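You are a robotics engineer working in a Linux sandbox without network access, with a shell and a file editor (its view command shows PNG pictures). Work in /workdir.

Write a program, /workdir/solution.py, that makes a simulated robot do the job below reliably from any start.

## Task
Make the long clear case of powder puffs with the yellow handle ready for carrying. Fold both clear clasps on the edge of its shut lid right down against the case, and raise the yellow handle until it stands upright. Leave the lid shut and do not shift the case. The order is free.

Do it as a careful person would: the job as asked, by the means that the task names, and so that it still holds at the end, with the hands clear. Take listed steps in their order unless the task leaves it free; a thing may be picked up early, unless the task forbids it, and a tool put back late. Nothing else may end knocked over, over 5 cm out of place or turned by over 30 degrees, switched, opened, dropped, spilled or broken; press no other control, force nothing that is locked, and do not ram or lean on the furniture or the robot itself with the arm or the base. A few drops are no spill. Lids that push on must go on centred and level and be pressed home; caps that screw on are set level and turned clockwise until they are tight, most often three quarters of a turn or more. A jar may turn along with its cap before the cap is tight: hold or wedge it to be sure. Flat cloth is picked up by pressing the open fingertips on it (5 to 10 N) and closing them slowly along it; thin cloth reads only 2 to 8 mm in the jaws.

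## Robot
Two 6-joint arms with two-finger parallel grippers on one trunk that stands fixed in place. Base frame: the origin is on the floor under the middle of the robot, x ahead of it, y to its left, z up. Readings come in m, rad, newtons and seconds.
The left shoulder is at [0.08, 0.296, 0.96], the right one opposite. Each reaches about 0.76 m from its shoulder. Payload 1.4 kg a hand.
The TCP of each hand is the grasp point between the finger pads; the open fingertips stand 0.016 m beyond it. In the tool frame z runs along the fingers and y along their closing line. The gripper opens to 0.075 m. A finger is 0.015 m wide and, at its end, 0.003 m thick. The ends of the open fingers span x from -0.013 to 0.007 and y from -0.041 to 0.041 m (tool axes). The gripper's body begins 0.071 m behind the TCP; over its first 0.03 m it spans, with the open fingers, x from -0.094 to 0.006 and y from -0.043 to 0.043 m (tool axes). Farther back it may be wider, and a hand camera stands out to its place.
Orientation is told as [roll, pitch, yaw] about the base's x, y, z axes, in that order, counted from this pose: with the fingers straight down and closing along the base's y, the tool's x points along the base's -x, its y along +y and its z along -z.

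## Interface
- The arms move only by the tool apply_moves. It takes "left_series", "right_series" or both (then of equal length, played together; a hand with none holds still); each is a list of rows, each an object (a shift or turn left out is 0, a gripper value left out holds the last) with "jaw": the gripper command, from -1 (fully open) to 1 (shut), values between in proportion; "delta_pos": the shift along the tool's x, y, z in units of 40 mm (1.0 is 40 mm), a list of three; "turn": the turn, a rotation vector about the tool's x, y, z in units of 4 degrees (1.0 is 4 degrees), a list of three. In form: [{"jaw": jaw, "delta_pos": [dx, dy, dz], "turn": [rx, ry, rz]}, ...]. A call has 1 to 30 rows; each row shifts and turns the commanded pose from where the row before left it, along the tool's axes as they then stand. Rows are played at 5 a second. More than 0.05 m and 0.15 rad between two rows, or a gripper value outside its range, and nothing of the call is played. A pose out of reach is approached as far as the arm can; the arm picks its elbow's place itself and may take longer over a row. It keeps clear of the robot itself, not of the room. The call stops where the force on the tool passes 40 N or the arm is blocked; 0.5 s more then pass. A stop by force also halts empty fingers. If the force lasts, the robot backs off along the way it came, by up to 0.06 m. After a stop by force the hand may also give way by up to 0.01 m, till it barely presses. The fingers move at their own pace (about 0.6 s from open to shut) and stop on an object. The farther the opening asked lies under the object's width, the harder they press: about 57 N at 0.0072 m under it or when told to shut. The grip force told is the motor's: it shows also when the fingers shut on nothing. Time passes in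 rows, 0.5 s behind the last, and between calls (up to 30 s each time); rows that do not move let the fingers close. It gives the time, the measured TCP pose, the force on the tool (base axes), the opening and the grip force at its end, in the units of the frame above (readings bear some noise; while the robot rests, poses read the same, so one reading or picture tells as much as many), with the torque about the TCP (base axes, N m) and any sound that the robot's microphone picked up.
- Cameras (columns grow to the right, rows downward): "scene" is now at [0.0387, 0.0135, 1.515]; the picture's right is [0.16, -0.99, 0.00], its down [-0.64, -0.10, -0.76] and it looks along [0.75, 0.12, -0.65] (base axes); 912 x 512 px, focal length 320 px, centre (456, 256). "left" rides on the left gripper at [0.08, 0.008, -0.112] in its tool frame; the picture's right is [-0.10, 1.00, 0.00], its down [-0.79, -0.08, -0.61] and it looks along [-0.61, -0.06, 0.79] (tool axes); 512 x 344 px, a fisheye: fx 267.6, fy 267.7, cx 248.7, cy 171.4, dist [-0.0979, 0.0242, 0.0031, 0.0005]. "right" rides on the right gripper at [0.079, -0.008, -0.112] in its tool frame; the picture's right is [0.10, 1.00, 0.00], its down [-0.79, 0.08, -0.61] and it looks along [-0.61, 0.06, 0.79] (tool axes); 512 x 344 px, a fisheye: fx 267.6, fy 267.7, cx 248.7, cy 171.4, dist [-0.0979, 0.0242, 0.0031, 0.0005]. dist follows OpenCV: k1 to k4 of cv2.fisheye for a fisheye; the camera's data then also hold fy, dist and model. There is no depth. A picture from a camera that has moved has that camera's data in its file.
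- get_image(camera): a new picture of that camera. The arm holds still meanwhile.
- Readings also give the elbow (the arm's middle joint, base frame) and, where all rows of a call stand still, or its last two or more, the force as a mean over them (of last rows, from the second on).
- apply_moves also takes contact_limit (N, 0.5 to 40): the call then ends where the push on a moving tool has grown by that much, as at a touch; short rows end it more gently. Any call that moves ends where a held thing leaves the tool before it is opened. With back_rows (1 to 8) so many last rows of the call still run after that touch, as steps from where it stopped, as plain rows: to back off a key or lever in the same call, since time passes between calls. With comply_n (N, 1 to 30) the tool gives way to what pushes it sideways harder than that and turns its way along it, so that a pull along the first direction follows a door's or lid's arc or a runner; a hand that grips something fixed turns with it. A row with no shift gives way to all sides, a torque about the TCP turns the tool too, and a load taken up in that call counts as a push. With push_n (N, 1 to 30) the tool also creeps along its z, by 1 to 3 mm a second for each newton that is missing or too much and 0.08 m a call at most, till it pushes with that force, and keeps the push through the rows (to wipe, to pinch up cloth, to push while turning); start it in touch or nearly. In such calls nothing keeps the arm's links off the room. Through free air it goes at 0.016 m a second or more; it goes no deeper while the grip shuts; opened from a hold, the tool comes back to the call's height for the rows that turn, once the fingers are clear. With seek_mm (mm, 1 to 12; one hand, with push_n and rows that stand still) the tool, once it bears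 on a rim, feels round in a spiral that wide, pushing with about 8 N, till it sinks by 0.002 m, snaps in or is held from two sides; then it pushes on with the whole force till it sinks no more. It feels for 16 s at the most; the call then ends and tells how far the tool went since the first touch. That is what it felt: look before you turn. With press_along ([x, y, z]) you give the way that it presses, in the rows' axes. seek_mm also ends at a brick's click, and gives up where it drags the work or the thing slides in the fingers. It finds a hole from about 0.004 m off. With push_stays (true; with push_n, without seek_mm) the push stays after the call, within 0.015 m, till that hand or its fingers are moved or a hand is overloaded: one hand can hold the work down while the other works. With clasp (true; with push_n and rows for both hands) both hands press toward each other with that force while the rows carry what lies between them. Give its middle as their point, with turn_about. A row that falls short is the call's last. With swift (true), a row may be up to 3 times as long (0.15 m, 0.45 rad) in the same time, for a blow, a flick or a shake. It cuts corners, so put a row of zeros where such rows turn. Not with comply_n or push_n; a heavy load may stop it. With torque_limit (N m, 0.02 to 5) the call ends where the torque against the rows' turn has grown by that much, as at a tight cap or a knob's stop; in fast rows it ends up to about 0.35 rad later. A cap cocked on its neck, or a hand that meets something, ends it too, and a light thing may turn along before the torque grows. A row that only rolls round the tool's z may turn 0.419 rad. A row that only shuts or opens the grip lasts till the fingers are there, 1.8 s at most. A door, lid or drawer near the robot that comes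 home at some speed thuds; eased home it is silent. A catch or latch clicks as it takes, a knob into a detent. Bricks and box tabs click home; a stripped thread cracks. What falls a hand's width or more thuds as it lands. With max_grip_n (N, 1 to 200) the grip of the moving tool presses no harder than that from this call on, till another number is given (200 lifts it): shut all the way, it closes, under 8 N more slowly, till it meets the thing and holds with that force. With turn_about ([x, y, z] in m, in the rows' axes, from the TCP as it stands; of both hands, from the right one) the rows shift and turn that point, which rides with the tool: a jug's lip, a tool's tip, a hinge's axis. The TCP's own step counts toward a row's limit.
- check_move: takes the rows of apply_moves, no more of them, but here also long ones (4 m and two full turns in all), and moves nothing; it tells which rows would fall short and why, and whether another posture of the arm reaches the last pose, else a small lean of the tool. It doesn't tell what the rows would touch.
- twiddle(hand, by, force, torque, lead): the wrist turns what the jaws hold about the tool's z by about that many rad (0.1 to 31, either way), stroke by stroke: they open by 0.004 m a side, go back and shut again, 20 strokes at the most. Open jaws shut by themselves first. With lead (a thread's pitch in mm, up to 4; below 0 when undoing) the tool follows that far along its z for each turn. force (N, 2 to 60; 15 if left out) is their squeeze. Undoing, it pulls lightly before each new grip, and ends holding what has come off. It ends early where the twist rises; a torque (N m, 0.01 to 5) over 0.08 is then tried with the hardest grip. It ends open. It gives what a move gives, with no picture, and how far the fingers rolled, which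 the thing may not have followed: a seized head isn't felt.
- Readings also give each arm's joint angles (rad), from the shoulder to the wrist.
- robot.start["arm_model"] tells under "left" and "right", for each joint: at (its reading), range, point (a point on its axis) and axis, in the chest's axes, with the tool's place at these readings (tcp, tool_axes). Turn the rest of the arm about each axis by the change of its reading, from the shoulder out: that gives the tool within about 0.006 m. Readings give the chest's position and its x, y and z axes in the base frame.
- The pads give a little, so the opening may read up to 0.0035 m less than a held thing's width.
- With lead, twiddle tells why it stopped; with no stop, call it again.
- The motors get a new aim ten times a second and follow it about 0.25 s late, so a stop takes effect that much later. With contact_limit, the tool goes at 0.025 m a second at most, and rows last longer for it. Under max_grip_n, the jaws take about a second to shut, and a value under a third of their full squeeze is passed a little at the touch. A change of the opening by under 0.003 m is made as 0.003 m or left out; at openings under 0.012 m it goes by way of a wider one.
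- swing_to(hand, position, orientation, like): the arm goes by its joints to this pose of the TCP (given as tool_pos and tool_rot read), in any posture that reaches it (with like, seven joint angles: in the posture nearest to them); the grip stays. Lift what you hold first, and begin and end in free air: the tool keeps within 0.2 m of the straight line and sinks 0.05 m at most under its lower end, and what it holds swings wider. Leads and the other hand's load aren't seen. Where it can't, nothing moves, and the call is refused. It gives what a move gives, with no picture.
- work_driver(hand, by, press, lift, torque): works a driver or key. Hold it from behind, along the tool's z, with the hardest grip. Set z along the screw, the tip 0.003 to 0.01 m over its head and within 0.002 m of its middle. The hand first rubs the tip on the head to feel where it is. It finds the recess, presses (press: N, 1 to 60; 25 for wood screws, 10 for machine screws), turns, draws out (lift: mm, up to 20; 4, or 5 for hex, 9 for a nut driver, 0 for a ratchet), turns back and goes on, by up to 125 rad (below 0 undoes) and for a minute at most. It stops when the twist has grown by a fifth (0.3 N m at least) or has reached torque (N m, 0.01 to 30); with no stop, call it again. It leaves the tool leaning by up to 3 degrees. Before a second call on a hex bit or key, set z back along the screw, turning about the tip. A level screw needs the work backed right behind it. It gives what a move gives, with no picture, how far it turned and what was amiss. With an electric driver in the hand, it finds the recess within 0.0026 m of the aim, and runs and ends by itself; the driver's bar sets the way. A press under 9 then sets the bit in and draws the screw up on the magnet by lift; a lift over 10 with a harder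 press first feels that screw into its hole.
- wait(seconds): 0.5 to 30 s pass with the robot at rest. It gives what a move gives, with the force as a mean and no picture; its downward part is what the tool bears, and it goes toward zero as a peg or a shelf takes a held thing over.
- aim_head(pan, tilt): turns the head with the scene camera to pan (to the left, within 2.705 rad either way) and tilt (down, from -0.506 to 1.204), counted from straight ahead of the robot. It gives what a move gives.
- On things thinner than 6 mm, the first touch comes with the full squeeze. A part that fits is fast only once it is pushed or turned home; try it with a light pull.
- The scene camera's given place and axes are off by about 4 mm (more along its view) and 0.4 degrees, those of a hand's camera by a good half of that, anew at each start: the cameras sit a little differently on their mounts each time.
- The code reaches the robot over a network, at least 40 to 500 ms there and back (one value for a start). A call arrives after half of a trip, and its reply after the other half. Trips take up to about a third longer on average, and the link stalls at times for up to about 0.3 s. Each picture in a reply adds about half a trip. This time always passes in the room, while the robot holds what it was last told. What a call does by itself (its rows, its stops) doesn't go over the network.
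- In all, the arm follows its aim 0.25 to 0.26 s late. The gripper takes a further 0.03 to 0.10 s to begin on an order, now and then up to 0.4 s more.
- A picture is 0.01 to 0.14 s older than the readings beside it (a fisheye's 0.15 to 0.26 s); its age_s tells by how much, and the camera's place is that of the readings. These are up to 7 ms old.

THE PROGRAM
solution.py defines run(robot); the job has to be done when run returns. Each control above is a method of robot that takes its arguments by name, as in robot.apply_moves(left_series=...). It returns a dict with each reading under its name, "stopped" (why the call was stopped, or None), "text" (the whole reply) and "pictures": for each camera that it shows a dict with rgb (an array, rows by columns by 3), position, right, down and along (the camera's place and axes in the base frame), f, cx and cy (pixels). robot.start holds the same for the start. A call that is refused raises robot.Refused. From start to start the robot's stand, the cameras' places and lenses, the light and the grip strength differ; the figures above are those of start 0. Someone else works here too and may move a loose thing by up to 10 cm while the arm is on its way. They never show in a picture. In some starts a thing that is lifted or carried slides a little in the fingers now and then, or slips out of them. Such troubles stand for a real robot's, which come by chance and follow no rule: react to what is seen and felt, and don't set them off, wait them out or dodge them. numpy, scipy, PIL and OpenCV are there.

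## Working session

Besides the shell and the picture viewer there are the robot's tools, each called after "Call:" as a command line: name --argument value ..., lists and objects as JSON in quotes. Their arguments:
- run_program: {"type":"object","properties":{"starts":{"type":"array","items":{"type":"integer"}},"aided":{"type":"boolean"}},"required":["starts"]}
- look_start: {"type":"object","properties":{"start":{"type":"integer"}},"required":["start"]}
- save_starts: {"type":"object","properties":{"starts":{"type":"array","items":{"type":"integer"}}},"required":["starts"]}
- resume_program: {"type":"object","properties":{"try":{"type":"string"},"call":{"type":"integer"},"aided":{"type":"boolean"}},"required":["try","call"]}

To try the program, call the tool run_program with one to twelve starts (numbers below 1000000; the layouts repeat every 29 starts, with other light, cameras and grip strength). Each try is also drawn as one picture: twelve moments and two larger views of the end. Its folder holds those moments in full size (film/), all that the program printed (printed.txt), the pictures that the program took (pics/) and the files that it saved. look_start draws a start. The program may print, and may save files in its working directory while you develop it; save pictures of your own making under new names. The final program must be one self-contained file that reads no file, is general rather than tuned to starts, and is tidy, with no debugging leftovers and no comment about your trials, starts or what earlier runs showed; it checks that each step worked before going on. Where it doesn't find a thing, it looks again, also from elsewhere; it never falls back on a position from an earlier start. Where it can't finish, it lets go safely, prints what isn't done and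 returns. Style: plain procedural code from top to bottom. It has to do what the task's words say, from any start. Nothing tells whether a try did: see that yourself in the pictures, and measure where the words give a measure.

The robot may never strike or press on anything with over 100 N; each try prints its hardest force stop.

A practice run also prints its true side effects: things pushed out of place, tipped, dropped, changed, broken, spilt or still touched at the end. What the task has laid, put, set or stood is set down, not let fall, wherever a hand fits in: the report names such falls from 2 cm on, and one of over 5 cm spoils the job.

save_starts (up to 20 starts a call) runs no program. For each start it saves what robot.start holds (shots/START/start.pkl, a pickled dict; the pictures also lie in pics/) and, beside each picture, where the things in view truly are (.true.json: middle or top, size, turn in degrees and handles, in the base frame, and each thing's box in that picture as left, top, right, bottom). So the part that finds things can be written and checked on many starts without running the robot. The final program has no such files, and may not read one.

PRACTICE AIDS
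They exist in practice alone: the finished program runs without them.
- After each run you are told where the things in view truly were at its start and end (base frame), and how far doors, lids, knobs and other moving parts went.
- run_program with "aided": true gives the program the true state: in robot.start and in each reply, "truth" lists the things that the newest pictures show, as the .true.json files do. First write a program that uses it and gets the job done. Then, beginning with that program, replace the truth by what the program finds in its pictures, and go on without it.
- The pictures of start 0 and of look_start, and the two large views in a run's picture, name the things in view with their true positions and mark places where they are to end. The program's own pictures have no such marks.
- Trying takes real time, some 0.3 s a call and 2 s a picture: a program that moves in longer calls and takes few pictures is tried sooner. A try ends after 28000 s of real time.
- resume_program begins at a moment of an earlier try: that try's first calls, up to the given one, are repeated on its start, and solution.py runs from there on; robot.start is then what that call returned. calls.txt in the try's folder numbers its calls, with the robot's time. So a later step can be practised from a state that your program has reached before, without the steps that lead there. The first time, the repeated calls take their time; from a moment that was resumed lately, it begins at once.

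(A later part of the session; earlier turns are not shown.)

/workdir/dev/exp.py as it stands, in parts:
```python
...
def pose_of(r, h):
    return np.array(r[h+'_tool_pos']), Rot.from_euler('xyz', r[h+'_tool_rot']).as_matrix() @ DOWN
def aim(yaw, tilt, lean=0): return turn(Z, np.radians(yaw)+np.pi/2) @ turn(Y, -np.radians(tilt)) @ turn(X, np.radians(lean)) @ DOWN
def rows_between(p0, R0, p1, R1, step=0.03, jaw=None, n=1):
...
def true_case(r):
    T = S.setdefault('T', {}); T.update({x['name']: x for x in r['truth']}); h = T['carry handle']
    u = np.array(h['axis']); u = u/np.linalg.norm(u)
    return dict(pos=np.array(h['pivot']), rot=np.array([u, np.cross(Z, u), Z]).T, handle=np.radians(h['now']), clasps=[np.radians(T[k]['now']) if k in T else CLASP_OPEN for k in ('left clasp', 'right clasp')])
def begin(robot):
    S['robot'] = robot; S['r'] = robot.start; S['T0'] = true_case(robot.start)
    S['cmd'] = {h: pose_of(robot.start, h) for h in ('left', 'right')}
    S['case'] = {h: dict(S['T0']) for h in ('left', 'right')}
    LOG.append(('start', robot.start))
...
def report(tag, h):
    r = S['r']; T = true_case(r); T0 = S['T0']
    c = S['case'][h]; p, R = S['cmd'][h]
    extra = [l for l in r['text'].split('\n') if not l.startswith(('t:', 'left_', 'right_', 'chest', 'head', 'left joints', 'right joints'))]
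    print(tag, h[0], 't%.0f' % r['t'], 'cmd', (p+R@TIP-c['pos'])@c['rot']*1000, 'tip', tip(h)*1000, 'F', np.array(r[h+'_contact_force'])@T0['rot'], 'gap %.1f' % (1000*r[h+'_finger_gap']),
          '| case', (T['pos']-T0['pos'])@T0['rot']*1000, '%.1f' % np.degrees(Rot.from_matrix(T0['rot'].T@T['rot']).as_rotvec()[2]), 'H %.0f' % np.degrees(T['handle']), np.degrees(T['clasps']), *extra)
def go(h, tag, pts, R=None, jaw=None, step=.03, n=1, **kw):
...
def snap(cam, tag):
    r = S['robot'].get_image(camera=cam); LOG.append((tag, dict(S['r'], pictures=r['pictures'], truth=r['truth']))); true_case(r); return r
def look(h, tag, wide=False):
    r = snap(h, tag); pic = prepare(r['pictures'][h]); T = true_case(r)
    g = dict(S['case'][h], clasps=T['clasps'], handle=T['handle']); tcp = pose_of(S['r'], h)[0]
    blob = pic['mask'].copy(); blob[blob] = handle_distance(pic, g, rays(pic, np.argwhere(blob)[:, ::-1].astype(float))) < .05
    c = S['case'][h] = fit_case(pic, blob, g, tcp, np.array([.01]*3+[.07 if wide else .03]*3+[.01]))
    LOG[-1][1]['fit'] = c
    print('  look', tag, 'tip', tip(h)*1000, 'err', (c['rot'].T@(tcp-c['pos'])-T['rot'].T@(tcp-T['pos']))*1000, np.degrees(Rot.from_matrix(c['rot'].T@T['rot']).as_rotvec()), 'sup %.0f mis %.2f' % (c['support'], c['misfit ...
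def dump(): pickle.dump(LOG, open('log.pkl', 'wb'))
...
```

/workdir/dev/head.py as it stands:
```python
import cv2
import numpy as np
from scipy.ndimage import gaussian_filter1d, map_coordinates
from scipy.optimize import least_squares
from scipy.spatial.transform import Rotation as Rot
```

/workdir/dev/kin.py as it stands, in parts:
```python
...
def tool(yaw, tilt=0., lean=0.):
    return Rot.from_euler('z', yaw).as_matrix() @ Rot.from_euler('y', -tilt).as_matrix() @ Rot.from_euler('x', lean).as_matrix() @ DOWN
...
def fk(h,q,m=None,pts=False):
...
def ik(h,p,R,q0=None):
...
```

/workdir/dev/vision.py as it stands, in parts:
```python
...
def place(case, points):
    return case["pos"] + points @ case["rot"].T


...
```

Call:
run_program --starts '[1]' --aided true

```text
start 1: the program ran to its end; ended at 33 s after 39 calls; force stops 0; side effects: puff case lid is still touched; puff case handle is still touched; picture: runs/006_start1/film.png
truly, at the start (base frame, m): left clasp middle [0.42, 0.029, 0.817], turned to 74.8 degrees (shut 0.0, open 100.0); right clasp middle [0.524, -0.075, 0.817], turned to 74.8 degrees (shut 0.0, open 100.0); carry handle middle [0.537, 0.042, 0.829], turned to -0.0 degrees (shut 0.0, open 90.0); stained powder puff middle [0.425, 0.101, 0.779]; powder puff middle [0.433, 0.093, 0.778]; powder puff middle [0.443, 0.09, 0.779]; powder puff middle [0.449, 0.085, 0.78]; powder puff middle [0.457, 0.068, 0.777]; powder puff middle [0.466, 0.066, 0.776]; powder puff middle [0.472, 0.061, 0.78]; powder puff middle [0.475, 0.051, 0.777]; powder puff middle [0.49, 0.048, 0.778]; puff case lid middle [0.516, 0.021, 0.822], turned to -0.0 degrees (shut 0.0, open 184.0); powder puff middle [0.49, 0.036, 0.777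]; powder puff middle [0.508, 0.033, 0.779]; powder puff middle [0.508, 0.021, 0.777]
truly, at the end (base frame, m): left clasp middle [0.453, 0.016, 0.817], turned to 74.7 degrees (shut 0.0, open 100.0); right clasp middle [0.569, -0.077, 0.808], turned to 11.2 degrees (shut 0.0, open 100.0); carry handle middle [0.569, 0.037, 0.829], turned to -0.0 degrees (shut 0.0, open 90.0); puff case lid middle [0.55, 0.015, 0.822], turned to -0.0 degrees (shut 0.0, open 184.0); powder puff middle [0.567, -0.012, 0.777]; powder puff middle [0.572, -0.018, 0.776]; powder puff middle [0.563, -0.002, 0.778]; stained powder puff middle [0.585, -0.025, 0.777]; powder puff middle [0.598, -0.024, 0.782]; powder puff middle [0.554, 0.003, 0.775]; powder puff middle [0.602, -0.039, 0.775]; powder puff middle [0.542, 0.014, 0.777]; puff case middle [0.548, 0.013, 0.779], turned -40.0 degrees; powder puff middle [0.54, 0.025, 0.779]; powder puff middle [0.622, -0.055, 0.778]; powder puff middle [0.523, 0.028, 0.777]
truly, parts that move: left clasp turns from 0 (shut) to 100 (open) degrees: 74.8 at the start, 74.7 to 74.8 on the way, 74.7 at the end; right clasp turns from 0 (shut) to 100 (open) degrees: 74.8 at the start, 9 to 74.8 on the way, 11.2 at the end; carry handle turns from 0 (shut) to 90 (open) degrees: -0 at the start, -0 to 0.1 on the way, -0 at the end; puff case lid turns from 0 (shut) to 184 (open) degrees: -0 at the start, -0 to -0 on the way, -0 at the end
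 [-3.2 -4.2  1.2] gap 0.0 | case [25.5  4.2  0. ] 0.0 H -0 [74.8 74.8]
  look r2 tip [ 73.4 -74.4  -4. ] err [ 1.8 -5.9 -5.7] [ 0.3  3.5 -1.5] sup 58 mis 0.35 H -0 [74.8 74.8]
c0 r t18 cmd [ 74. -72. -20.] tip [ 75.  -71.2 -13.4] F [-0.6  1.2  3. ] gap 0.0 | case [25.5  4.2  0. ] 0.0 H -0 [74.8 74.1]
  look c0 tip [ 75.3 -72.3 -12.9] err [ 1.5 -6.9 -5.2] [ 0.   3.6 -2.7] sup 51 mis 0.32 H -0 [74.8 73.9]
c1 r t20 cmd [ 74. -71. -30.] tip [ 74.8 -70.1 -24.4] F [-0.6  0.6  2.4] gap 0.0 | case [25.5  4.2  0. ] 0.0 H -0 [74.8 43.4]
  look c1 tip [ 74.8 -63.6 -26.3] err [ 1.1  0.7 -7.7] [ 0.5  4.4 -0.1] sup 54 mis 0.36 H -0 [74.8 43.4]
c2 r t22 cmd [ 74. -70. -40.] tip [ 74.4 -70.3 -35.4] F [-1.1  0.3  1.3] gap 0.0 | case [25.5  4.2  0. ] 0.0 H -0 [74.8 12.6]
  look c2 tip [ 75.2 -73.9 -32.4] err [-0.  -9.1 -2.6] [-0.7  2.9 -6.1] sup 50 mis 0.26 H -0 [74.8 11.2]
c3 r t23 cmd [ 74. -66. -42.] tip [ 73.1 -68.9 -37.7] F [-3.3 -6.7  3.7] gap 0.0 | case [25.5  4.2  0. ] 0.0 H -0 [74.8  9.6]
  look c3 tip [ 74.7 -74.6 -33.3] err [  0.3 -11.   -1. ] [-1.2  2.7 -7.7] sup 52 mis 0.34 H -0 [74.8  9.6]
c4 r t25 cmd [ 74. -60. -42.] tip [ 76.  -68.2 -37.9] F [-2.7 -9.6  5.1] gap 0.0 | case [25.5  4.2  0. ] 0.0 H -0 [74.8  9.1]
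  look c4 tip [ 79.7 -69.2 -34.1] err [ 2.9 -6.4 -1.8] [-1.   2.7 -4.4] sup 51 mis 0.22 H -0 [74.8  9.1]
c5 r t26 cmd [ 74. -54. -42.] tip [ 78.5 -63.6 -38.4] F [ -1.7 -10.7   5.8] gap 0.0 | case [27.6  7.8  0. ] 0.8 H -0 [74.8  9. ]
  look c5 tip [ 80.1 -66.7 -35.1] err [ 4.2 -4.1 -2.4] [-0.8  2.9 -3.2] sup 48 mis 0.30 H -0 [74.8  9. ]
c6 r t28 cmd [ 74. -48. -42.] tip [ 80.4 -58.3 -38.5] F [-2.3 -9.3  5.2] gap 0.0 | case [27.6 12.   0. ] 2.0 H -0 [74.7  9.1]
  look c6 tip [ 80.2 -63.1 -35.8] err [ 4.2  0.1 -3.2] [-0.7  3.1 -1. ] sup 45 mis 0.22 H -0 [74.7  9.1]
c7 r t29 cmd [ 74. -42. -42.] tip [ 81.5 -52.7 -38.4] F [-0.9 -8.3  4. ] gap 0.0 | case [28.3 15.6  0. ] 2.8 H -0 [74.7  9.2]
  look c7 tip [ 80.5 -62.1 -35.3] err [ 5.  -0.1 -2.8] [-0.3  2.8 -0.7] sup 47 mis 0.30 H -0 [74.7  9.2]
c8 r t30 cmd [ 74. -36. -42.] tip [ 83.2 -46.  -38.3] F [ -1.1 -10.    4.6] gap 0.0 | case [28.3 19.8  0. ] 4.5 H 0 [74.7  9.2]
  look c8 tip [ 82.3 -47.9 -35.5] err [ 7.7 13.8 -3.3] [-0.1  2.9  4. ] sup 47 mis 0.30 H 0 [74.7  9.2]
back r t33 cmd [ 74. -90.  30.] tip [ 69.9 -93.9  19.4] F [-0.8 -2.1 -3.9] gap 0.0 | case [28.3 19.8  0. ] 4.5 H -0 [74.7 11.2]
  look back tip [  56.5 -113.8   18.1] err [ 0.5 -5.4 -6.7] [ 0.   3.4 -1.3] sup 60 mis 0.33 H -0 [74.7 11.2]
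```

```bash
cd /workdir; cut -c1-330 $(ls -d runs/* | tail -1)/printed.txt | head -22
```

```text
r0 r t2 cmd [  30. -130.   80.] tip [  30.2 -128.7   86.8] F [0.6 3.2 1.4] gap 74.9 | case [0. 0. 0.] 0.0 H -0 [74.8 74.8]
  look r0 tip [  30.9 -134.6   82.9] err [ 1.2 -5.8 -3.9] [-0.2  2.9 -1.9] sup 76 mis 0.39 H -0 [74.8 74.8]
l0 l t5 cmd [-100.   -0.   80.] tip [-99.1  -0.   85.8] F [-3.  -1.3  0.4] gap 74.9 | case [0. 0. 0.] 0.0 H -0 [74.8 74.8]
  look l0 tip [-104.6    8.6   61.7] err [ -3.9   8.6 -23.5] [-1.   6.   2.7] sup 76 mis 0.52 H -0 [74.8 74.8]
l1 l t7 cmd [ 10. -12.  25.] tip [  7.5 -11.8  27.3] F [-7.6 -0.6 -1.1] gap 38.1 | case [0. 0. 0.] 0.0 H -0 [74.8 74.8]
  look l1 tip [ 7.7 -8.7 36.5] err [ -5.7  16.4 -25.7] [-0.5  6.2  3.1] sup 51 mis 0.45 H -0 [74.8 74.8]
l2 l t9 cmd [ 15. -12.   0.] tip [17.6 -9.7  8.4] F [-2.2 -0.9  2.3] gap 38.1 | case [0. 0. 0.] 0.0 H -0 [74.8 74.8]
  look l2 tip [20.9 -9.8  9.8] err [ -5.   16.6 -25.4] [-0.7  6.9  2.6] sup 54 mis 0.46 H -0 [74.8 74.8]
hold l t13 cmd [ 18.2 -12.2   1.4] tip [61.5 -2.  -9.9] F [-3.7  0.2  8.7] gap 38.1 | case [21.2  2.8  0. ] 0.4 H -0 [74.8 74.8]
  look hold tip [53.2  1.  -7.5] err [  5.3  23.5 -28. ] [1.2 5.8 5. ] sup 32 mis 0.57 H -0 [74.8 74.8]
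r1 r t15 cmd [ 74. -72.  15.] tip [ 73.5 -74.7  16.3] F [-2.8 -3.5  1.2] gap 0.0 | case [24.7  3.5  0. ] 0.0 H -0 [74.8 74.8]
  look r1 tip [ 50.  -77.9  17.3] err [ 1.3 -7.3 -5.4] [ 0.1  3.3 -1.4] sup 59 mis 0.43 H -0 [74.8 74.8]
r2 r t16 cmd [ 74. -72.  -5.] tip [ 72.4 -75.7  -5.1] F [-3.2 -4.2  1.2] gap 0.0 | case [25.5  4.2  0. ] 0.0 H -0 [74.8 74.8]
  look r2 tip [ 73.4 -74.4  -4. ] err [ 1.8 -5.9 -5.7] [ 0.3  3.5 -1.5] sup 58 mis 0.35 H -0 [74.8 74.8]
c0 r t18 cmd [ 74. -72. -20.] tip [ 75.  -71.2 -13.4] F [-0.6  1.2  3. ] gap 0.0 | case [25.5  4.2  0. ] 0.0 H -0 [74.8 74.1]
  look c0 tip [ 75.3 -72.3 -12.9] err [ 1.5 -6.9 -5.2] [ 0.   3.6 -2.7] sup 51 mis 0.32 H -0 [74.8 73.9]
c1 r t20 cmd [ 74. -71. -30.] tip [ 74.8 -70.1 -24.4] F [-0.6  0.6  2.4] gap 0.0 | case [25.5  4.2  0. ] 0.0 H -0 [74.8 43.4]
  look c1 tip [ 74.8 -63.6 -26.3] err [ 1.1  0.7 -7.7] [ 0.5  4.4 -0.1] sup 54 mis 0.36 H -0 [74.8 43.4]
c2 r t22 cmd [ 74. -70. -40.] tip [ 74.4 -70.3 -35.4] F [-1.1  0.3  1.3] gap 0.0 | case [25.5  4.2  0. ] 0.0 H -0 [74.8 12.6]
  look c2 tip [ 75.2 -73.9 -32.4] err [-0.  -9.1 -2.6] [-0.7  2.9 -6.1] sup 50 mis 0.26 H -0 [74.8 11.2]
c3 r t23 cmd [ 74. -66. -42.] tip [ 73.1 -68.9 -37.7] F [-3.3 -6.7  3.7] gap 0.0 | case [25.5  4.2  0. ] 0.0 H -0 [74.8  9.6]
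  look c3 tip [ 74.7 -74.6 -33.3] err [  0.3 -11.   -1. ] [-1.2  2.7 -7.7] sup 52 mis 0.34 H -0 [74.8  9.6]
```

```bash
cd /workdir/dev; cat > stiff.py <<'E'
from kin import *
L=dict(pickle.load(open('../runs/004_start1/log.pkl','rb')))
s=L['start']; import kin; kin.S=s
h=[x for x in s['truth'] if x['name']=='carry handle'][0]
c=np.array(h['pivot']);u=np.array(h['axis']);u/=np.linalg.norm(u);z=np.array([0,0,1.]);v=np.cross(z,u);yaw=np.arctan2(v[1],v[0])
plan = [('right', 'a', (0,-.10,.10), 30, 0), ('right', 'b', (0,-.06,.04), 30, 0), ('right', 'c', (-.074,-.08,.01), 25, 0), ('right', 'd', (-.074,-.10,.0), 45, 0), ('right', 'e', (0,0,.03), 40, 0), ('right', 'f', (0,-.16,.08), 30, 0),
            ('left', 'g', (-.16,0,.10), 25, -90), ('left', 'h', (-.11,-.06,.03), 25, -90), ('left', 'i', (-.12,-.065,.0), 45, -90), ('left', 'j', (-.06,.03,.025), 45, -90), ('left', 'k', (-.03,.03,.03), 25, -90)]
D=[];T=[]
for hand,tag,(a,b,hh),tilt,dy in plan:
    r=L[tag+'_move']; q=np.array(r[hand+'_joint angles'])[J]
    qc,e,_=ik(hand,c+a*u+b*v+hh*z,tool(yaw+np.radians(dy),np.radians(tilt)),q)
    p,R,P,A=fk(hand,q,pts=True)
    tau=-(np.cross(A,p-P)@r[hand+'_contact_force']+A@r[hand+'_ft_torque'])
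    print(tag,(qc-q),tau); D.append(qc-q);T.append(tau)
D=np.array(D);T=np.array(T)
for j in range(6):
    k=np.polyfit(D[:,j],T[:,j],1); print(j,k,np.std(T[:,j]-np.polyval(k,D[:,j])))
E
python3 stiff.py; python3 - <<'E'
import pickle
L=dict(pickle.load(open('/workdir/runs/006_start1/log.pkl','rb')))
print(L['l2_move']['text'][:420]);print(L['hold_move']['text'])
E
```

```text
a [ 0.004  0.006  0.    -0.012 -0.008 -0.008] [ 0.141 -1.457 -2.984 -2.018 -0.105 -0.119]
b [ 0.003  0.017 -0.017 -0.008 -0.     0.003] [ 0.186 -0.92  -2.45  -1.813 -0.051 -0.015]
c [ 0.002  0.008  0.005 -0.006  0.     0.007] [ 0.062  0.586  0.176 -0.096  0.006  0.085]
d [-0.002 -0.019  0.016 -0.012 -0.003  0.002] [ 0.002 -0.038  1.688  0.924 -0.035  0.015]
e [-0.     0.012 -0.008  0.001 -0.005 -0.002] [-0.607 -1.17  -3.059 -2.127  0.244 -0.14 ]
f [-0.002 -0.014  0.007  0.013 -0.003 -0.002] [-0.461  0.557  1.886  1.347  0.203 -0.061]
g [-0.002  0.007  0.007 -0.007 -0.002 -0.006] [ 0.149  0.759  0.608  0.018  0.035 -0.114]
h [ 0.001  0.007  0.001 -0.004  0.002  0.002] [ 0.078  0.293 -0.403 -0.514 -0.015  0.054]
i [-0.001  0.039  0.035  0.032 -0.034  0.01 ] [ 0.031  3.679  2.723  1.07  -0.272  0.089]
j [-0.009  0.017 -0.007  0.018  0.001 -0.008] [-0.54   0.564 -1.554 -1.102  0.307 -0.183]
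k [-0.001  0.013 -0.007  0.007  0.002 -0.007] [-0.095 -0.96  -2.358 -1.851  0.083 -0.126]
0 [56.199 -0.053] 0.21853046864067133
1 [37.373 -0.15 ] 1.2360118185404017
2 [128.17   -0.894] 1.0347644485644862
3 [30.401 -0.615] 1.1804032989232003
4 [10.103  0.082] 0.12454388868734788
5 [14.89  -0.035] 0.03242017330191583
t: 8.7
left_tool_pos: [0.5111, -0.0116, 0.8797]
left_tool_rot: [0.03, -0.813, -0.857]
left_contact_force: [-2.2, 0.9, 2.3]
left_ft_torque: [0.04, 0.06, -0.07]
left_finger_gap: 0.0381
left_grasp_force: 0.1
left_joint angles: [0.565, 0.621, 0.0, 1.583, 0.138, 1.389, -0.202]
left_elbow: [0.207, 0.2071, 1.175]
right_tool_pos: [0.4415, -0.0962, 0.9309]
right_tool_rot: [-0.003, -0.696, 0.78]
right_contact_force: [0.6, 0.1,
t: 12.7
left_tool_pos: [0.5438, -0.0361, 0.8634]
left_tool_rot: [0.101, -0.988, -0.915]
left_contact_force: [-2.5, 2.8, 8.7]
left_mean force: [-2.67, 2.43, 7.52]
left_still pressing with: 15
left_ft_torque: [0.03, 0.16, -0.03]
left_finger_gap: 0.0381
left_grasp_force: 0.1
left_joint angles: [0.569, 0.726, 0.0, 1.602, -0.166, 1.382, -0.192]
left_elbow: [0.225, 0.195, 1.157]
right_tool_pos: [0.4414, -0.0964, 0.9306]
right_tool_rot: [-0.003, -0.696, 0.78]
right_contact_force: [-0.2, 0.7, 2.0]
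right_mean force: [-0.11, 0.47, 1.59]
right_ft_torque: [-0.02, 0.02, -0.07]
right_finger_gap: 0.0749
right_grasp_force: 0.1
right_joint angles: [0.435, 0.213, 0.0, 1.894, 0.367, 1.356, -0.269]
right_elbow: [0.1289, -0.268, 1.218]
left joints allow a turn about the tool's z of: [1.92, -2.269]
chest position: [-0.0, -0.0002, 0.9598]
chest axes: [[1.0, 0.0, 0.0001], [0.0, 1.0, 0.0], [-0.0001, 0.0, 1.0]]
head pan, tilt: [-0.04, 0.799]
```

```bash
cd /workdir/dev; cat > arm.py <<'E'
JOINTS = [0, 1, 3, 4, 5, 6]
STIFFNESS = np.array([80.0, 80.0, 80.0, 40.0, 10.0, 10.0])  # N m per rad, shoulder to wrist
DOWN = np.diag([-1.0, 1.0, -1.0])
TIP = np.array([0.005, 0.0, 0.016])  # between the fingertips, in the tool frame


def arm_model(start, hand):
    model = start["arm_model"][hand]
    arm = {key: np.array(model[key], float)[JOINTS] for key in ("at", "range", "point", "axis")}
    arm["axis"] /= np.linalg.norm(arm["axis"], axis=1, keepdims=True)
    arm["point"] += start["chest position"]
    arm["rot"] = Rot.from_matrix(np.array(model["tool_axes"]).T).as_matrix()
    arm["tip"] = np.array(model["tcp"]) + start["chest position"] + arm["rot"] @ TIP
    return arm


def forward(arm, q):
    """The fingertips' place, the tool's axes and the Jacobian at these joint angles."""
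    rot, shift, points, axes = np.eye(3), np.zeros(3), [], []
    turns = Rot.from_rotvec(arm["axis"] * (q - arm["at"])[:, None]).as_matrix()
    for point, axis, joint in zip(arm["point"], arm["axis"], turns):
        points.append(rot @ point + shift)
        axes.append(rot @ axis)
        shift = shift + rot @ (point - joint @ point)
        rot = rot @ joint
    tip = rot @ arm["tip"] + shift
    return tip, rot @ arm["rot"], np.vstack([np.cross(axes, tip - points).T, np.transpose(axes)])


def inverse(arm, tip, rot):
    """Joint angles for a pose, and how far they are from their ends (below 0: out of reach)."""
    low, high = arm["range"].T
    q = arm["at"].copy()
    for _ in range(40):
        p, r, jacobian = forward(arm, q)
        error = np.r_[tip - p, 0.2 * Rot.from_matrix(rot @ r.T).as_rotvec()]
        if np.linalg.norm(error) < 1e-4:
            return q, min((q - low).min(), (high - q).min())
        jacobian[3:] *= 0.2
        step = np.linalg.solve(jacobian.T @ jacobian + 1e-4 * np.eye(6), jacobian.T @ error)
        q = np.clip(q + step * min(1, 0.4 / np.abs(step).max()), low, high)
    return q, -np.linalg.norm(error)


def pressing(arm, tip, rot, force):
    """The pose to command so that the springy joints press with a force at the given pose."""
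    q = inverse(arm, tip, rot)[0]
    torque = forward(arm, q)[2][:3].T @ force
    return forward(arm, q + torque / STIFFNESS)[:2]


E
cat >> exp.py <<'E'
def goal(h, pt, R, F=(0,0,0)):
    c = S['case'][h]; arm = arm_model(S['robot'].start, h)
    p, R = pressing(arm, place(c, np.array(pt)/1000.), c['rot']@R, c['rot']@np.array(F, float))
    return p-R@TIP, R
def play(tag, jaw={}, n=1, **paths):
    series = {}
    for h, poses in paths.items():
        p0, R0 = S['cmd'][h]; rows = []
        for p1, R1 in poses:
            rows += rows_between(p0, R0, p1, R1, .045, jaw.get(h), n); p0, R0 = p1, R1
        series[h+'_series'] = rows
    m = max(map(len, series.values()))
    r = S['r'] = S['robot'].apply_moves(**{k: v+[{}]*(m-len(v)) for k, v in series.items()})
    for h in paths:
        S['cmd'][h] = paths[h][-1] if not r['stopped'] and not any('reach' in k for k in r) else pose_of(r, h)
    LOG.append((tag+'_move', dict(r, cmd=dict(S['cmd']))))
    for h in paths: report(tag, h)
    return r
E
cat > e3.py <<'E'
def run(robot):
    begin(robot)
    go('right', 'r0', [30,-130,80], aim(0,40)); look('right', 'r0', True)
    go('left', 'l0', [-100,0,80], aim(-90,40)); look('left', 'l0', True)
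    go('left', 'l1', [-20,0,50], aim(-90,40), jaw=.2); look('left', 'l1')
    go('left', 'l2', [85,0,25], aim(-90,42)); look('left', 'l2')
    RL = aim(-90,42); PL = [85,0,-5]
    go('left', 'l3', [85,0,-3], step=.01)
    play('h5', left=[goal('left', PL, RL, (0,0,-f)) for f in (1,2,3.5,5)])
    play('h10', left=[goal('left', PL, RL, (0,0,-f)) for f in (7.5,10)])
    play('h20', left=[goal('left', PL, RL, (0,0,-f)) for f in (12.5,15,17.5,20)]); snap('left', 'hold'); snap('scene', 'holdS')
    go('right', 'r1', [74,-74,15], aim(0,50), jaw=1); look('right', 'r1')
    go('right', 'r2', [74,-74,-5]); look('right', 'r2')
    go('right', 'r3', [[74,-73,-25],[74,-70,-42]], step=.005); snap('right', 'r3')
    PR = [74,-67,-38]; RR = aim(0,50)
    for f in (3,5,7,9,11,14,17,20):
        play(f'p{f}', n=2, right=[goal('right', PR, RR, (0,f,0))], left=[goal('left', PL, RL, (0,-.6*f,-20))]); r = snap('right', f'p{f}')
        if true_case(r)['clasps'][1] < .02: break
    play('rel', n=5, right=[goal('right', PR, RR)], left=[goal('left', PL, RL, (0,0,-20))])
    go('right', 'back', [[74,-85,-35],[74,-100,30]]); look('right', 'back')
    play('up', left=[goal('left', PL, RL, (0,0,-f)) for f in (15,10,6,3,0,-2)]+[goal('left', [85,0,40], RL)])
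    go('left', 'l4', [-120,-40,60], jaw=-1); look('left', 'l4')
    dump()
E
cat head.py vision.py arm.py exp.py e3.py > ../solution.py
```

```text
(no output)
```

Call:
run_program --starts '[1]' --aided true

```text
start 1: the program ran to its end; ended at 39 s after 42 calls; force stops 0; side effects: none; picture: runs/007_start1/film.png
truly, at the start (base frame, m): left clasp middle [0.42, 0.029, 0.817], turned to 74.8 degrees (shut 0.0, open 100.0); right clasp middle [0.524, -0.075, 0.817], turned to 74.8 degrees (shut 0.0, open 100.0); carry handle middle [0.537, 0.042, 0.829], turned to -0.0 degrees (shut 0.0, open 90.0); stained powder puff middle [0.425, 0.101, 0.779]; powder puff middle [0.433, 0.093, 0.778]; powder puff middle [0.443, 0.09, 0.779]; powder puff middle [0.449, 0.085, 0.78]; powder puff middle [0.457, 0.068, 0.777]; powder puff middle [0.466, 0.066, 0.776]; powder puff middle [0.472, 0.061, 0.78]; powder puff middle [0.475, 0.051, 0.777]; powder puff middle [0.49, 0.048, 0.778]; puff case lid middle [0.516, 0.021, 0.822], turned to -0.0 degrees (shut 0.0, open 184.0); powder puff middle [0.49, 0.036, 0.777]; powder puff middle [0.508, 0.033, 0.779]; powder puff middle [0.508, 0.021, 0.777]
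truly, at the end (base frame, m): left clasp middle [0.425, 0.03, 0.817], turned to 74.7 degrees (shut 0.0, open 100.0); right clasp middle [0.535, -0.069, 0.808], turned to 11.2 degrees (shut 0.0, open 100.0); carry handle middle [0.542, 0.044, 0.829], turned to -0.0 degrees (shut 0.0, open 90.0); stained powder puff middle [0.429, 0.101, 0.779]; powder puff middle [0.438, 0.093, 0.778]; powder puff middle [0.447, 0.091, 0.779]; powder puff middle [0.454, 0.086, 0.78]; powder puff middle [0.462, 0.07, 0.777]; powder puff middle [0.471, 0.067, 0.776]; powder puff middle [0.478, 0.062, 0.78]; powder puff middle [0.48, 0.052, 0.777]; puff case lid middle [0.522, 0.024, 0.822], turned to -0.0 degrees (shut 0.0, open 184.0); powder puff middle [0.495, 0.05, 0.778]; stained powder puff middle [0.554, -0.019, 0.777]; powder puff middle [0.542, -0.011, 0.776]; powder puff middle [0.572, -0.032, 0.775]
truly, parts that move: left clasp turns from 0 (shut) to 100 (open) degrees: 74.8 at the start, 74.7 to 74.8 on the way, 74.7 at the end; right clasp turns from 0 (shut) to 100 (open) degrees: 74.8 at the start, 10.1 to 74.8 on the way, 11.2 at the end; carry handle turns from 0 (shut) to 90 (open) degrees: -0 at the start, -0 to -0 on the way, -0 at the end; puff case lid turns from 0 (shut) to 184 (open) degrees: -0 at the start, -0 to -0 on the way, -0 at the end
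: the arm would meet the other arm; short by 0.023 m and 0.07 rad) stops so far: 3
p17 l t29 cmd [ 93.8 -17.3  -8.9] tip [ 93.8 -17.3  -8.9] F [6.6 5.2 4.1] gap 30.1 | case [3.5 6.4 0. ] 1.2 H -0 [74.7 11. ] left hand out of reach, approached as far as the arm can: row 2 (row 2: the arm would meet the other arm; short by 0.034 m and 0.087 rad) right hand out of reach, approached as far as the arm can: row 2 (row 2: the arm would meet the other arm; short by 0.023 m and 0.07 rad) stops so far: 3
p20 r t30 cmd [ 63.8 -63.8 -31.5] tip [ 63.8 -63.8 -31.5] F [ 0.2 -0.2 -0.1] gap 0.0 | case [3.5 6.4 0. ] 1.2 H -0 [74.7 11.1] left hand out of reach, approached as far as the arm can: row 1 (row 1: the arm would meet the other arm; short by 0.032 m and 0.087 rad) right hand out of reach, approached as far as the arm can: row 1 (row 1: the arm would meet the other arm; short by 0.029 m and 0.087 rad) stops so far: 4 stopped in row 1 (left hand): the arm was blocked (hand on the other arm); the commanded pose is now the measured one
p20 l t30 cmd [ 98.  -13.9  -4.5] tip [ 98.  -13.9  -4.5] F [0.1 0.1 0.2] gap 30.4 | case [3.5 6.4 0. ] 1.2 H -0 [74.7 11.1] left hand out of reach, approached as far as the arm can: row 1 (row 1: the arm would meet the other arm; short by 0.032 m and 0.087 rad) right hand out of reach, approached as far as the arm can: row 1 (row 1: the arm would meet the other arm; short by 0.029 m and 0.087 rad) stops so far: 4 stopped in row 1 (left hand): the arm was blocked (hand on the other arm); the commanded pose is now the measured one
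rel r t32 cmd [ 74. -67. -38.] tip [ 71.9 -61.8 -30.5] F [-0.8 -1.7  1.7] gap 0.0 | case [3.5 6.4 0. ] 1.2 H -0 [74.7 11.1] stops so far: 4
rel l t32 cmd [  -0.3  -14.8 -120.3] tip [ 94.8  -4.8 -17.7] F [-4.3 -2.2 13.9] gap 30.4 | case [3.5 6.4 0. ] 1.2 H -0 [74.7 11.1] stops so far: 4
back r t34 cmd [  74. -100.   30.] tip [ 72.6 -95.4  28.4] F [-0.2  2.5 -3.1] gap 0.0 | case [3.5 6.4 0. ] 1.2 H -0 [74.7 11.2] stops so far: 4
  look back tip [  69.1 -101.6   27.8] err [ 1.8 -5.5 -5.8] [ 0.6  3.3 -1. ] sup 63 mis 0.34 H -0 [74.7 11.2]
up l t36 cmd [85. -0. 40.] tip [77.3 -3.7 22.6] F [ 2.9  1.2 -0.8] gap 30.4 | case [2.1 6.4 0. ] 1.2 H -0 [74.7 11.2] stops so far: 4
l4 l t38 cmd [-120.  -40.   60.] tip [-123.9  -41.4   54.4] F [5.8 1.4 0. ] gap 74.5 | case [2.1 6.4 0. ] 1.2 H -0 [74.7 11.2] stops so far: 4
  look l4 tip [-122.   -37.7   25.2] err [ -1.5  11.5 -28.7] [0.  6.2 3.7] sup 63 mis 0.39 H -0 [74.7 11.2]
```

```bash
cd /workdir; cut -c1-260 $(ls -d runs/* | tail -1)/printed.txt | head -24
```

```text
r0 r t2 cmd [  30. -130.   80.] tip [  30.2 -128.7   86.8] F [0.6 3.2 1.4] gap 74.9 | case [0. 0. 0.] 0.0 H -0 [74.8 74.8]
  look r0 tip [  30.9 -134.6   82.9] err [ 1.2 -5.8 -3.9] [-0.2  2.9 -1.9] sup 76 mis 0.39 H -0 [74.8 74.8]
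l0 l t5 cmd [-100.   -0.   80.] tip [-98.8   0.7  85.6] F [-1.1 -0.6  1.3] gap 74.9 | case [0. 0. 0.] 0.0 H -0 [74.8 74.8]
  look l0 tip [-104.4    9.2   61.6] err [ -3.9   8.5 -23.4] [-1.   6.   2.7] sup 75 mis 0.51 H -0 [74.8 74.8]
l1 l t7 cmd [-20.   0.  50.] tip [-21.5   1.1  54.1] F [-7.9 -1.6 -1.4] gap 30.4 | case [0. 0. 0.] 0.0 H -0 [74.8 74.8]
  look l1 tip [-22.1   3.8  59.7] err [ -4.2  15.2 -26.1] [-1.3  6.8  2.8] sup 53 mis 0.47 H -0 [74.8 74.8]
l2 l t9 cmd [85.  0. 25.] tip [85.2  2.  29.6] F [-11.4  -3.   -1.2] gap 30.4 | case [0. 0. 0.] 0.0 H -0 [74.8 74.8]
  look l2 tip [84.7 -9.3 36.6] err [ -6.9   9.  -31.6] [-1.3  8.7  1.2] sup 36 mis 0.47 H -0 [74.8 74.8]
l3 l t11 cmd [85. -0. -3.] tip [83.  -0.2  0.8] F [-3.7 -0.8  1.2] gap 30.4 | case [0. 0. 0.] 0.0 H -0 [74.8 74.8]
h5 l t12 cmd [ 66.1  -3.1 -36.3] tip [ 84.7   0.  -10.2] F [-6.7 -1.3  4.6] gap 30.1 | case [2.1 0.7 0. ] 0.0 H -0 [74.8 74.8]
h10 l t13 cmd [ 45.5  -6.6 -66. ] tip [ 84.5  -1.1 -12. ] F [3.7 1.2 9.6] gap 30.1 | case [2.1 0.7 0. ] 0.0 H -0 [74.8 74.8]
h20 l t15 cmd [  -0.3  -14.8 -120.3] tip [ 83.2  -2.5 -17.4] F [-4.3 -1.1 20.7] gap 30.1 | case [2.1 0.7 0. ] 0.0 H -0 [74.8 74.8]
r1 r t16 cmd [ 74. -74.  15.] tip [ 72.6 -76.5  15.7] F [-3.7 -6.3  1. ] gap 0.0 | case [2.1 0.7 0. ] 0.0 H -0 [74.8 74.8]
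  look r1 tip [ 70.4 -78.1  15.5] err [-0.3 -8.4 -6.4] [-0.5  3.2 -1.7] sup 60 mis 0.42 H -0 [74.8 74.8]
r2 r t18 cmd [ 74. -74.  -5.] tip [ 73.6 -72.2   0.4] F [-1.7 -1.7  2.9] gap 0.0 | case [2.1 0.7 0. ] 0.0 H -0 [74.8 74.8]
  look r2 tip [ 75.4 -69.7   1.8] err [ 0.9 -6.3 -5.3] [ 0.1  3.2 -1.5] sup 58 mis 0.35 H -0 [74.8 74.8]
r3 r t21 cmd [ 74. -70. -42.] tip [ 74.6 -70.1 -36.9] F [-0.9 -0.9  2.2] gap 0.0 | case [2.1 0.7 0. ] 0.0 H -0 [74.8 11. ]
p3 r t22 cmd [ 72.  -57.4 -28.1] tip [ 73.3 -68.2 -35.3] F [-0.8 -5.2  0.6] gap 0.0 | case [2.1 0.7 0. ] 0.0 H -0 [74.8 10.8]
p3 l t22 cmd [   0.8  -29.  -120.8] tip [ 84.1  -6.6 -17.2] F [-6.8 -0.4 19.5] gap 30.1 | case [2.1 0.7 0. ] 0.0 H -0 [74.8 10.8]
p5 r t23 cmd [ 70.6 -51.1 -21.3] tip [ 70.8 -67.7 -34.9] F [-2.1 -6.4  2.3] gap 0.0 | case [2.1 0.7 0. ] 0.0 H -0 [74.8 10.3]
p5 l t23 cmd [   1.4  -38.5 -121. ] tip [ 84.4  -8.  -17.3] F [-4.9  1.6 19.6] gap 30.1 | case [2.1 0.7 0. ] 0.0 H -0 [74.8 10.3]
p7 r t24 cmd [ 71.  -70.6 -36.7] tip [ 71.  -70.6 -36.7] F [ 1.3  0.6 -0.6] gap 0.0 | case [2.8 1.4 0. ] 0.0 H -0 [74.8 11.1] stops so far: 1 stopped in row 2 (left hand): the arm was blocked (hand on something outside); the commanded pose is now the measured 
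p7 l t24 cmd [90.7 -4.4 -6.4] tip [90.7 -4.4 -6.4] F [-2.2 -0.9  1.4] gap 30.4 | case [2.8 1.4 0. ] 0.0 H -0 [74.8 11.1] stops so far: 1 stopped in row 2 (left hand): the arm was blocked (hand on something outside); the commanded pose is now the measured one
p9 r t26 cmd [ 68.5 -66.3 -33.2] tip [ 68.5 -66.3 -33.2] F [ 0.8 -7.1  1.2] gap 0.0 | case [2.8 1.4 0. ] 0.0 H -0 [74.8 10.1] left hand out of reach, approached as far as the arm can: row 3 (row 3: the arm would meet the other arm; short by 0.012 m and 0.035 r
```

```bash
cd /workdir/dev; cat > e4.py <<'E'
def run(robot):
    begin(robot)
    go('right', 'r0', [60,-130,80], aim(0,40)); look('right', 'r0', True)
    go('left', 'l0', [-100,0,80], aim(-90,40)); look('left', 'l0', True)
    go('left', 'l1', [-20,5,40], aim(-90,40), jaw=.5); look('left', 'l1')
    RL = aim(-90,40); PL = [20,5,-9]
    go('left', 'l3', [20,5,0], step=.01)
    play('h20', left=[goal('left', PL, RL, (0,0,-f)) for f in (1,2,3.5,5,7.5,10,12.5,15,17.5,20)]); snap('left', 'hold')
    go('right', 'r1', [74,-74,15], aim(0,50), jaw=1); look('right', 'r1')
    go('right', 'r3', [[74,-73,-25],[74,-70,-42]], step=.005); snap('right', 'r3')
    PR = [74,-67,-37]; RR = aim(0,50)
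    for f in (5,7,9,11,13,15,18,21,25):
        r0 = play(f'p{f}', n=2, right=[goal('right', PR, RR, (0,f,-.2*f))]); r = snap('right', f'p{f}')
        if true_case(r)['clasps'][1] < .02 or r0['stopped']: break
    play('rel', n=5, right=[goal('right', PR, RR)])
    go('right', 'back', [[74,-85,-35],[74,-100,30]]); look('right', 'back')
    play('up', left=[goal('left', PL, RL, (0,0,-f)) for f in (15,10,6,3,0,-2)]+[goal('left', [20,5,40], RL)])
    go('left', 'l4', [-120,-40,60], jaw=-1); look('left', 'l4')
    dump()
E
cat head.py vision.py arm.py exp.py e4.py > ../solution.py
```

```text
(no output)
```

Call:
run_program --starts '[1]' --aided true

```text
start 1: the program ran to its end; ended at 36 s after 37 calls; force stops 0; side effects: none; picture: runs/008_start1/film.png
truly, at the start (base frame, m): left clasp middle [0.42, 0.029, 0.817], turned to 74.8 degrees (shut 0.0, open 100.0); right clasp middle [0.524, -0.075, 0.817], turned to 74.8 degrees (shut 0.0, open 100.0); carry handle middle [0.537, 0.042, 0.829], turned to -0.0 degrees (shut 0.0, open 90.0); stained powder puff middle [0.425, 0.101, 0.779]; powder puff middle [0.433, 0.093, 0.778]; powder puff middle [0.443, 0.09, 0.779]; powder puff middle [0.449, 0.085, 0.78]; powder puff middle [0.457, 0.068, 0.777]; powder puff middle [0.466, 0.066, 0.776]; powder puff middle [0.472, 0.061, 0.78]; powder puff middle [0.475, 0.051, 0.777]; powder puff middle [0.49, 0.048, 0.778]; puff case lid middle [0.516, 0.021, 0.822], turned to -0.0 degrees (shut 0.0, open 184.0); powder puff middle [0.49, 0.036, 0.777]; powder puff middle [0.508, 0.033, 0.779]; powder puff middle [0.508, 0.021, 0.777]
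truly, at the end (base frame, m): left clasp middle [0.433, 0.026, 0.817], turned to 74.7 degrees (shut 0.0, open 100.0); right clasp middle [0.547, -0.068, 0.808], turned to 11.2 degrees (shut 0.0, open 100.0); carry handle middle [0.549, 0.046, 0.829], turned to -0.0 degrees (shut 0.0, open 90.0); stained powder puff middle [0.434, 0.098, 0.779]; powder puff middle [0.443, 0.09, 0.778]; powder puff middle [0.452, 0.088, 0.779]; powder puff middle [0.459, 0.083, 0.78]; powder puff middle [0.468, 0.068, 0.777]; puff case lid middle [0.53, 0.024, 0.822], turned to -0.0 degrees (shut 0.0, open 184.0); powder puff middle [0.477, 0.066, 0.776]; powder puff middle [0.484, 0.061, 0.78]; powder puff middle [0.551, -0.009, 0.776]; stained powder puff middle [0.564, -0.017, 0.777]; powder puff middle [0.546, -0.003, 0.777]; powder puff middle [0.582, -0.029, 0.775]; powder puff middle [0.487, 0.051, 0.777]
truly, parts that move: left clasp turns from 0 (shut) to 100 (open) degrees: 74.8 at the start, 74.7 to 74.8 on the way, 74.7 at the end; right clasp turns from 0 (shut) to 100 (open) degrees: 74.8 at the start, 10.2 to 74.8 on the way, 11.2 at the end; carry handle turns from 0 (shut) to 90 (open) degrees: -0 at the start, -0 to -0 on the way, -0 at the end; puff case lid turns from 0 (shut) to 184 (open) degrees: -0 at the start, -0 to -0 on the way, -0 at the end
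.1] sup 58 mis 0.49 H -0 [74.8 74.8]
l3 l t9 cmd [20.  5.  0.] tip [16.3  5.8  1.9] F [-5.5 -2.   0.5] gap 18.2 | case [0. 0. 0.] 0.0 H -0 [74.8 74.8]
h20 l t12 cmd [ -55.2  -11.  -104.9] tip [ 15.    5.3 -18.9] F [-4.5 -0.2 20.1] gap 18.2 | case [0. 0. 0.] 0.0 H -0 [74.8 74.8]
r1 r t13 cmd [ 74. -74.  15.] tip [ 77.4 -74.3  19.3] F [-0.5 -1.1  2.6] gap 0.0 | case [0. 0. 0.] 0.0 H -0 [74.8 74.8]
  look r1 tip [ 81.2 -76.2  19.4] err [ 3.8 -7.8 -5.3] [ 0.5  3.2 -1.6] sup 59 mis 0.39 H -0 [74.8 74.8]
r3 r t17 cmd [ 74. -70. -42.] tip [ 77.4 -69.8 -36.5] F [ 0.6 -1.9  3.1] gap 0.0 | case [0. 0. 0.] 0.0 H -0 [74.8 10.6]
p5 r t18 cmd [ 69.8 -54.4 -25.7] tip [ 72.4 -68.5 -35. ] F [-2.5 -8.3  0.6] gap 0.0 | case [0. 0. 0.] 0.0 H -0 [74.8 10.7]
p7 r t20 cmd [ 68.  -49.5 -21.1] tip [ 71.2 -67.9 -34.3] F [ 0.2 -3.9  1.5] gap 0.0 | case [0.7 0.7 0. ] 0.0 H -0 [74.8 10.3]
p9 r t21 cmd [ 66.2 -44.6 -16.4] tip [ 67.8 -67.4 -34.2] F [-0.4 -8.4 -0.9] gap 0.0 | case [0.7 0.7 0. ] 0.0 H -0 [74.8 10.3]
p11 r t22 cmd [ 64.3 -39.9 -11.7] tip [ 66.5 -66.6 -33.6] F [ -1.4 -10.2   1.1] gap 0.0 | case [0.7 0.7 0. ] 0.4 H -0 [74.8 10.2]
p13 r t24 cmd [ 62.3 -35.2  -6.9] tip [ 63.6 -58.5 -27.6] F [ -3.5 -10.5   1.9] gap 0.0 | case [3.5 6.4 0. ] 2.0 H -0 [74.8 10.7]
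p15 r t25 cmd [ 60.3 -30.6  -2.1] tip [ 62.8 -58.  -27.1] F [-0.7 -8.2  0.8] gap 0.0 | case [3.5 6.4 0. ] 2.0 H -0 [74.8 10.6]
p18 r t26 cmd [ 57.2 -23.8   5.3] tip [ 56.2 -45.6 -17.1] F [-1.1 -6.4  0.9] gap 0.0 | case [5.7 8.5 0. ] 2.8 H -0 [74.8 11.2]
p21 r t27 cmd [ 53.9 -17.2  12.8] tip [ 54.9 -44.8 -16. ] F [ -1.  -10.6  -1.7] gap 0.0 | case [5.7 8.5 0. ] 2.8 H -0 [74.7 11.2]
p25 r t29 cmd [49.3 -8.7 23. ] tip [ 51.5 -39.3 -11.2] F [-0.8 -8.3  0.4] gap 0.0 | case [ 7.1 12.7  0. ] 3.7 H -0 [74.7 11.2]
rel r t31 cmd [ 74. -67. -37.] tip [ 75.2 -62.4 -29.7] F [ 0.8  2.1 -0.9] gap 0.0 | case [ 7.1 12.7  0. ] 3.7 H -0 [74.7 11.2]
back r t32 cmd [  74. -100.   30.] tip [  72.4 -100.9   21. ] F [ 0.4  3.  -3. ] gap 0.0 | case [ 7.8 12.   0. ] 3.7 H -0 [74.7 11.2]
  look back tip [  56.6 -114.2   20. ] err [ 2.2 -5.2 -6. ] [ 0.4  3.4 -0.7] sup 59 mis 0.37 H -0 [74.7 11.2]
up l t34 cmd [20.  5. 40.] tip [17.4  5.9 27.8] F [ 0.9 -0.2 -4.5] gap 18.2 | case [ 7.8 12.   0. ] 3.7 H -0 [74.7 11.2]
l4 l t36 cmd [-120.  -40.   60.] tip [-122.6  -40.9   56.1] F [5.2 0.6 0.1] gap 74.9 | case [ 7.8 12.   0. ] 3.7 H -0 [74.7 11.2]
  look l4 tip [-133.8  -41.6   43.6] err [ -2.2  12.2 -25.7] [0.  6.7 3. ] sup 62 mis 0.44 H -0 [74.7 11.2]
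```

```bash
cd /workdir/dev; cat > e5.py <<'E'
def run(robot):
    begin(robot)
    go('right', 'r0', [60,-130,80], aim(0,40)); look('right', 'r0', True)
    go('left', 'l0', [-100,0,80], aim(-90,40)); look('left', 'l0', True)
    go('left', 'l1', [-20,5,40], aim(-90,40), jaw=-1); look('left', 'l1')
    RL = aim(-90,40); PL = [20,5,-12]
    go('right', 'r1', [74,-74,15], aim(0,50), jaw=1); look('right', 'r1'); snap('left', 'side')
    go('left', 'l3', [20,5,0], step=.01, jaw=.5)
    play('h20', left=[goal('left', PL, RL, (0,0,-f)) for f in (1,2,3.5,5,7.5,10,12.5,15,17.5,20,22.5,25)]); snap('left', 'hold')
    RR = aim(0,58)
    go('right', 'r3', [[74,-73,-25],[74,-69,-50]], RR, step=.005); snap('right', 'r3'); snap('left', 'r3L')
    PR = [74,-64,-46]
    for f in (3,5,7,9,11,13,15):
        r0 = play(f'p{f}', n=2, right=[goal('right', PR, RR, (0,f,-.3*f))]); r = snap('right', f'p{f}')
        if f == 9: snap('left', 'p9L')
        if true_case(r)['clasps'][1] < .02 or r0['stopped']: break
    play('rel', n=5, right=[goal('right', PR, RR)])
    go('right', 'back', [[74,-85,-35],[74,-100,30]], aim(0,40)); look('right', 'back')
    play('up', left=[goal('left', PL, RL, (0,0,-f)) for f in (20,15,10,6,3,0,-2)]+[goal('left', [20,5,40], RL)])
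    go('left', 'l4', [-120,-40,60], jaw=-1); look('left', 'l4')
    dump()
E
cat head.py vision.py arm.py exp.py e5.py > ../solution.py
```

```text
(no output)
```

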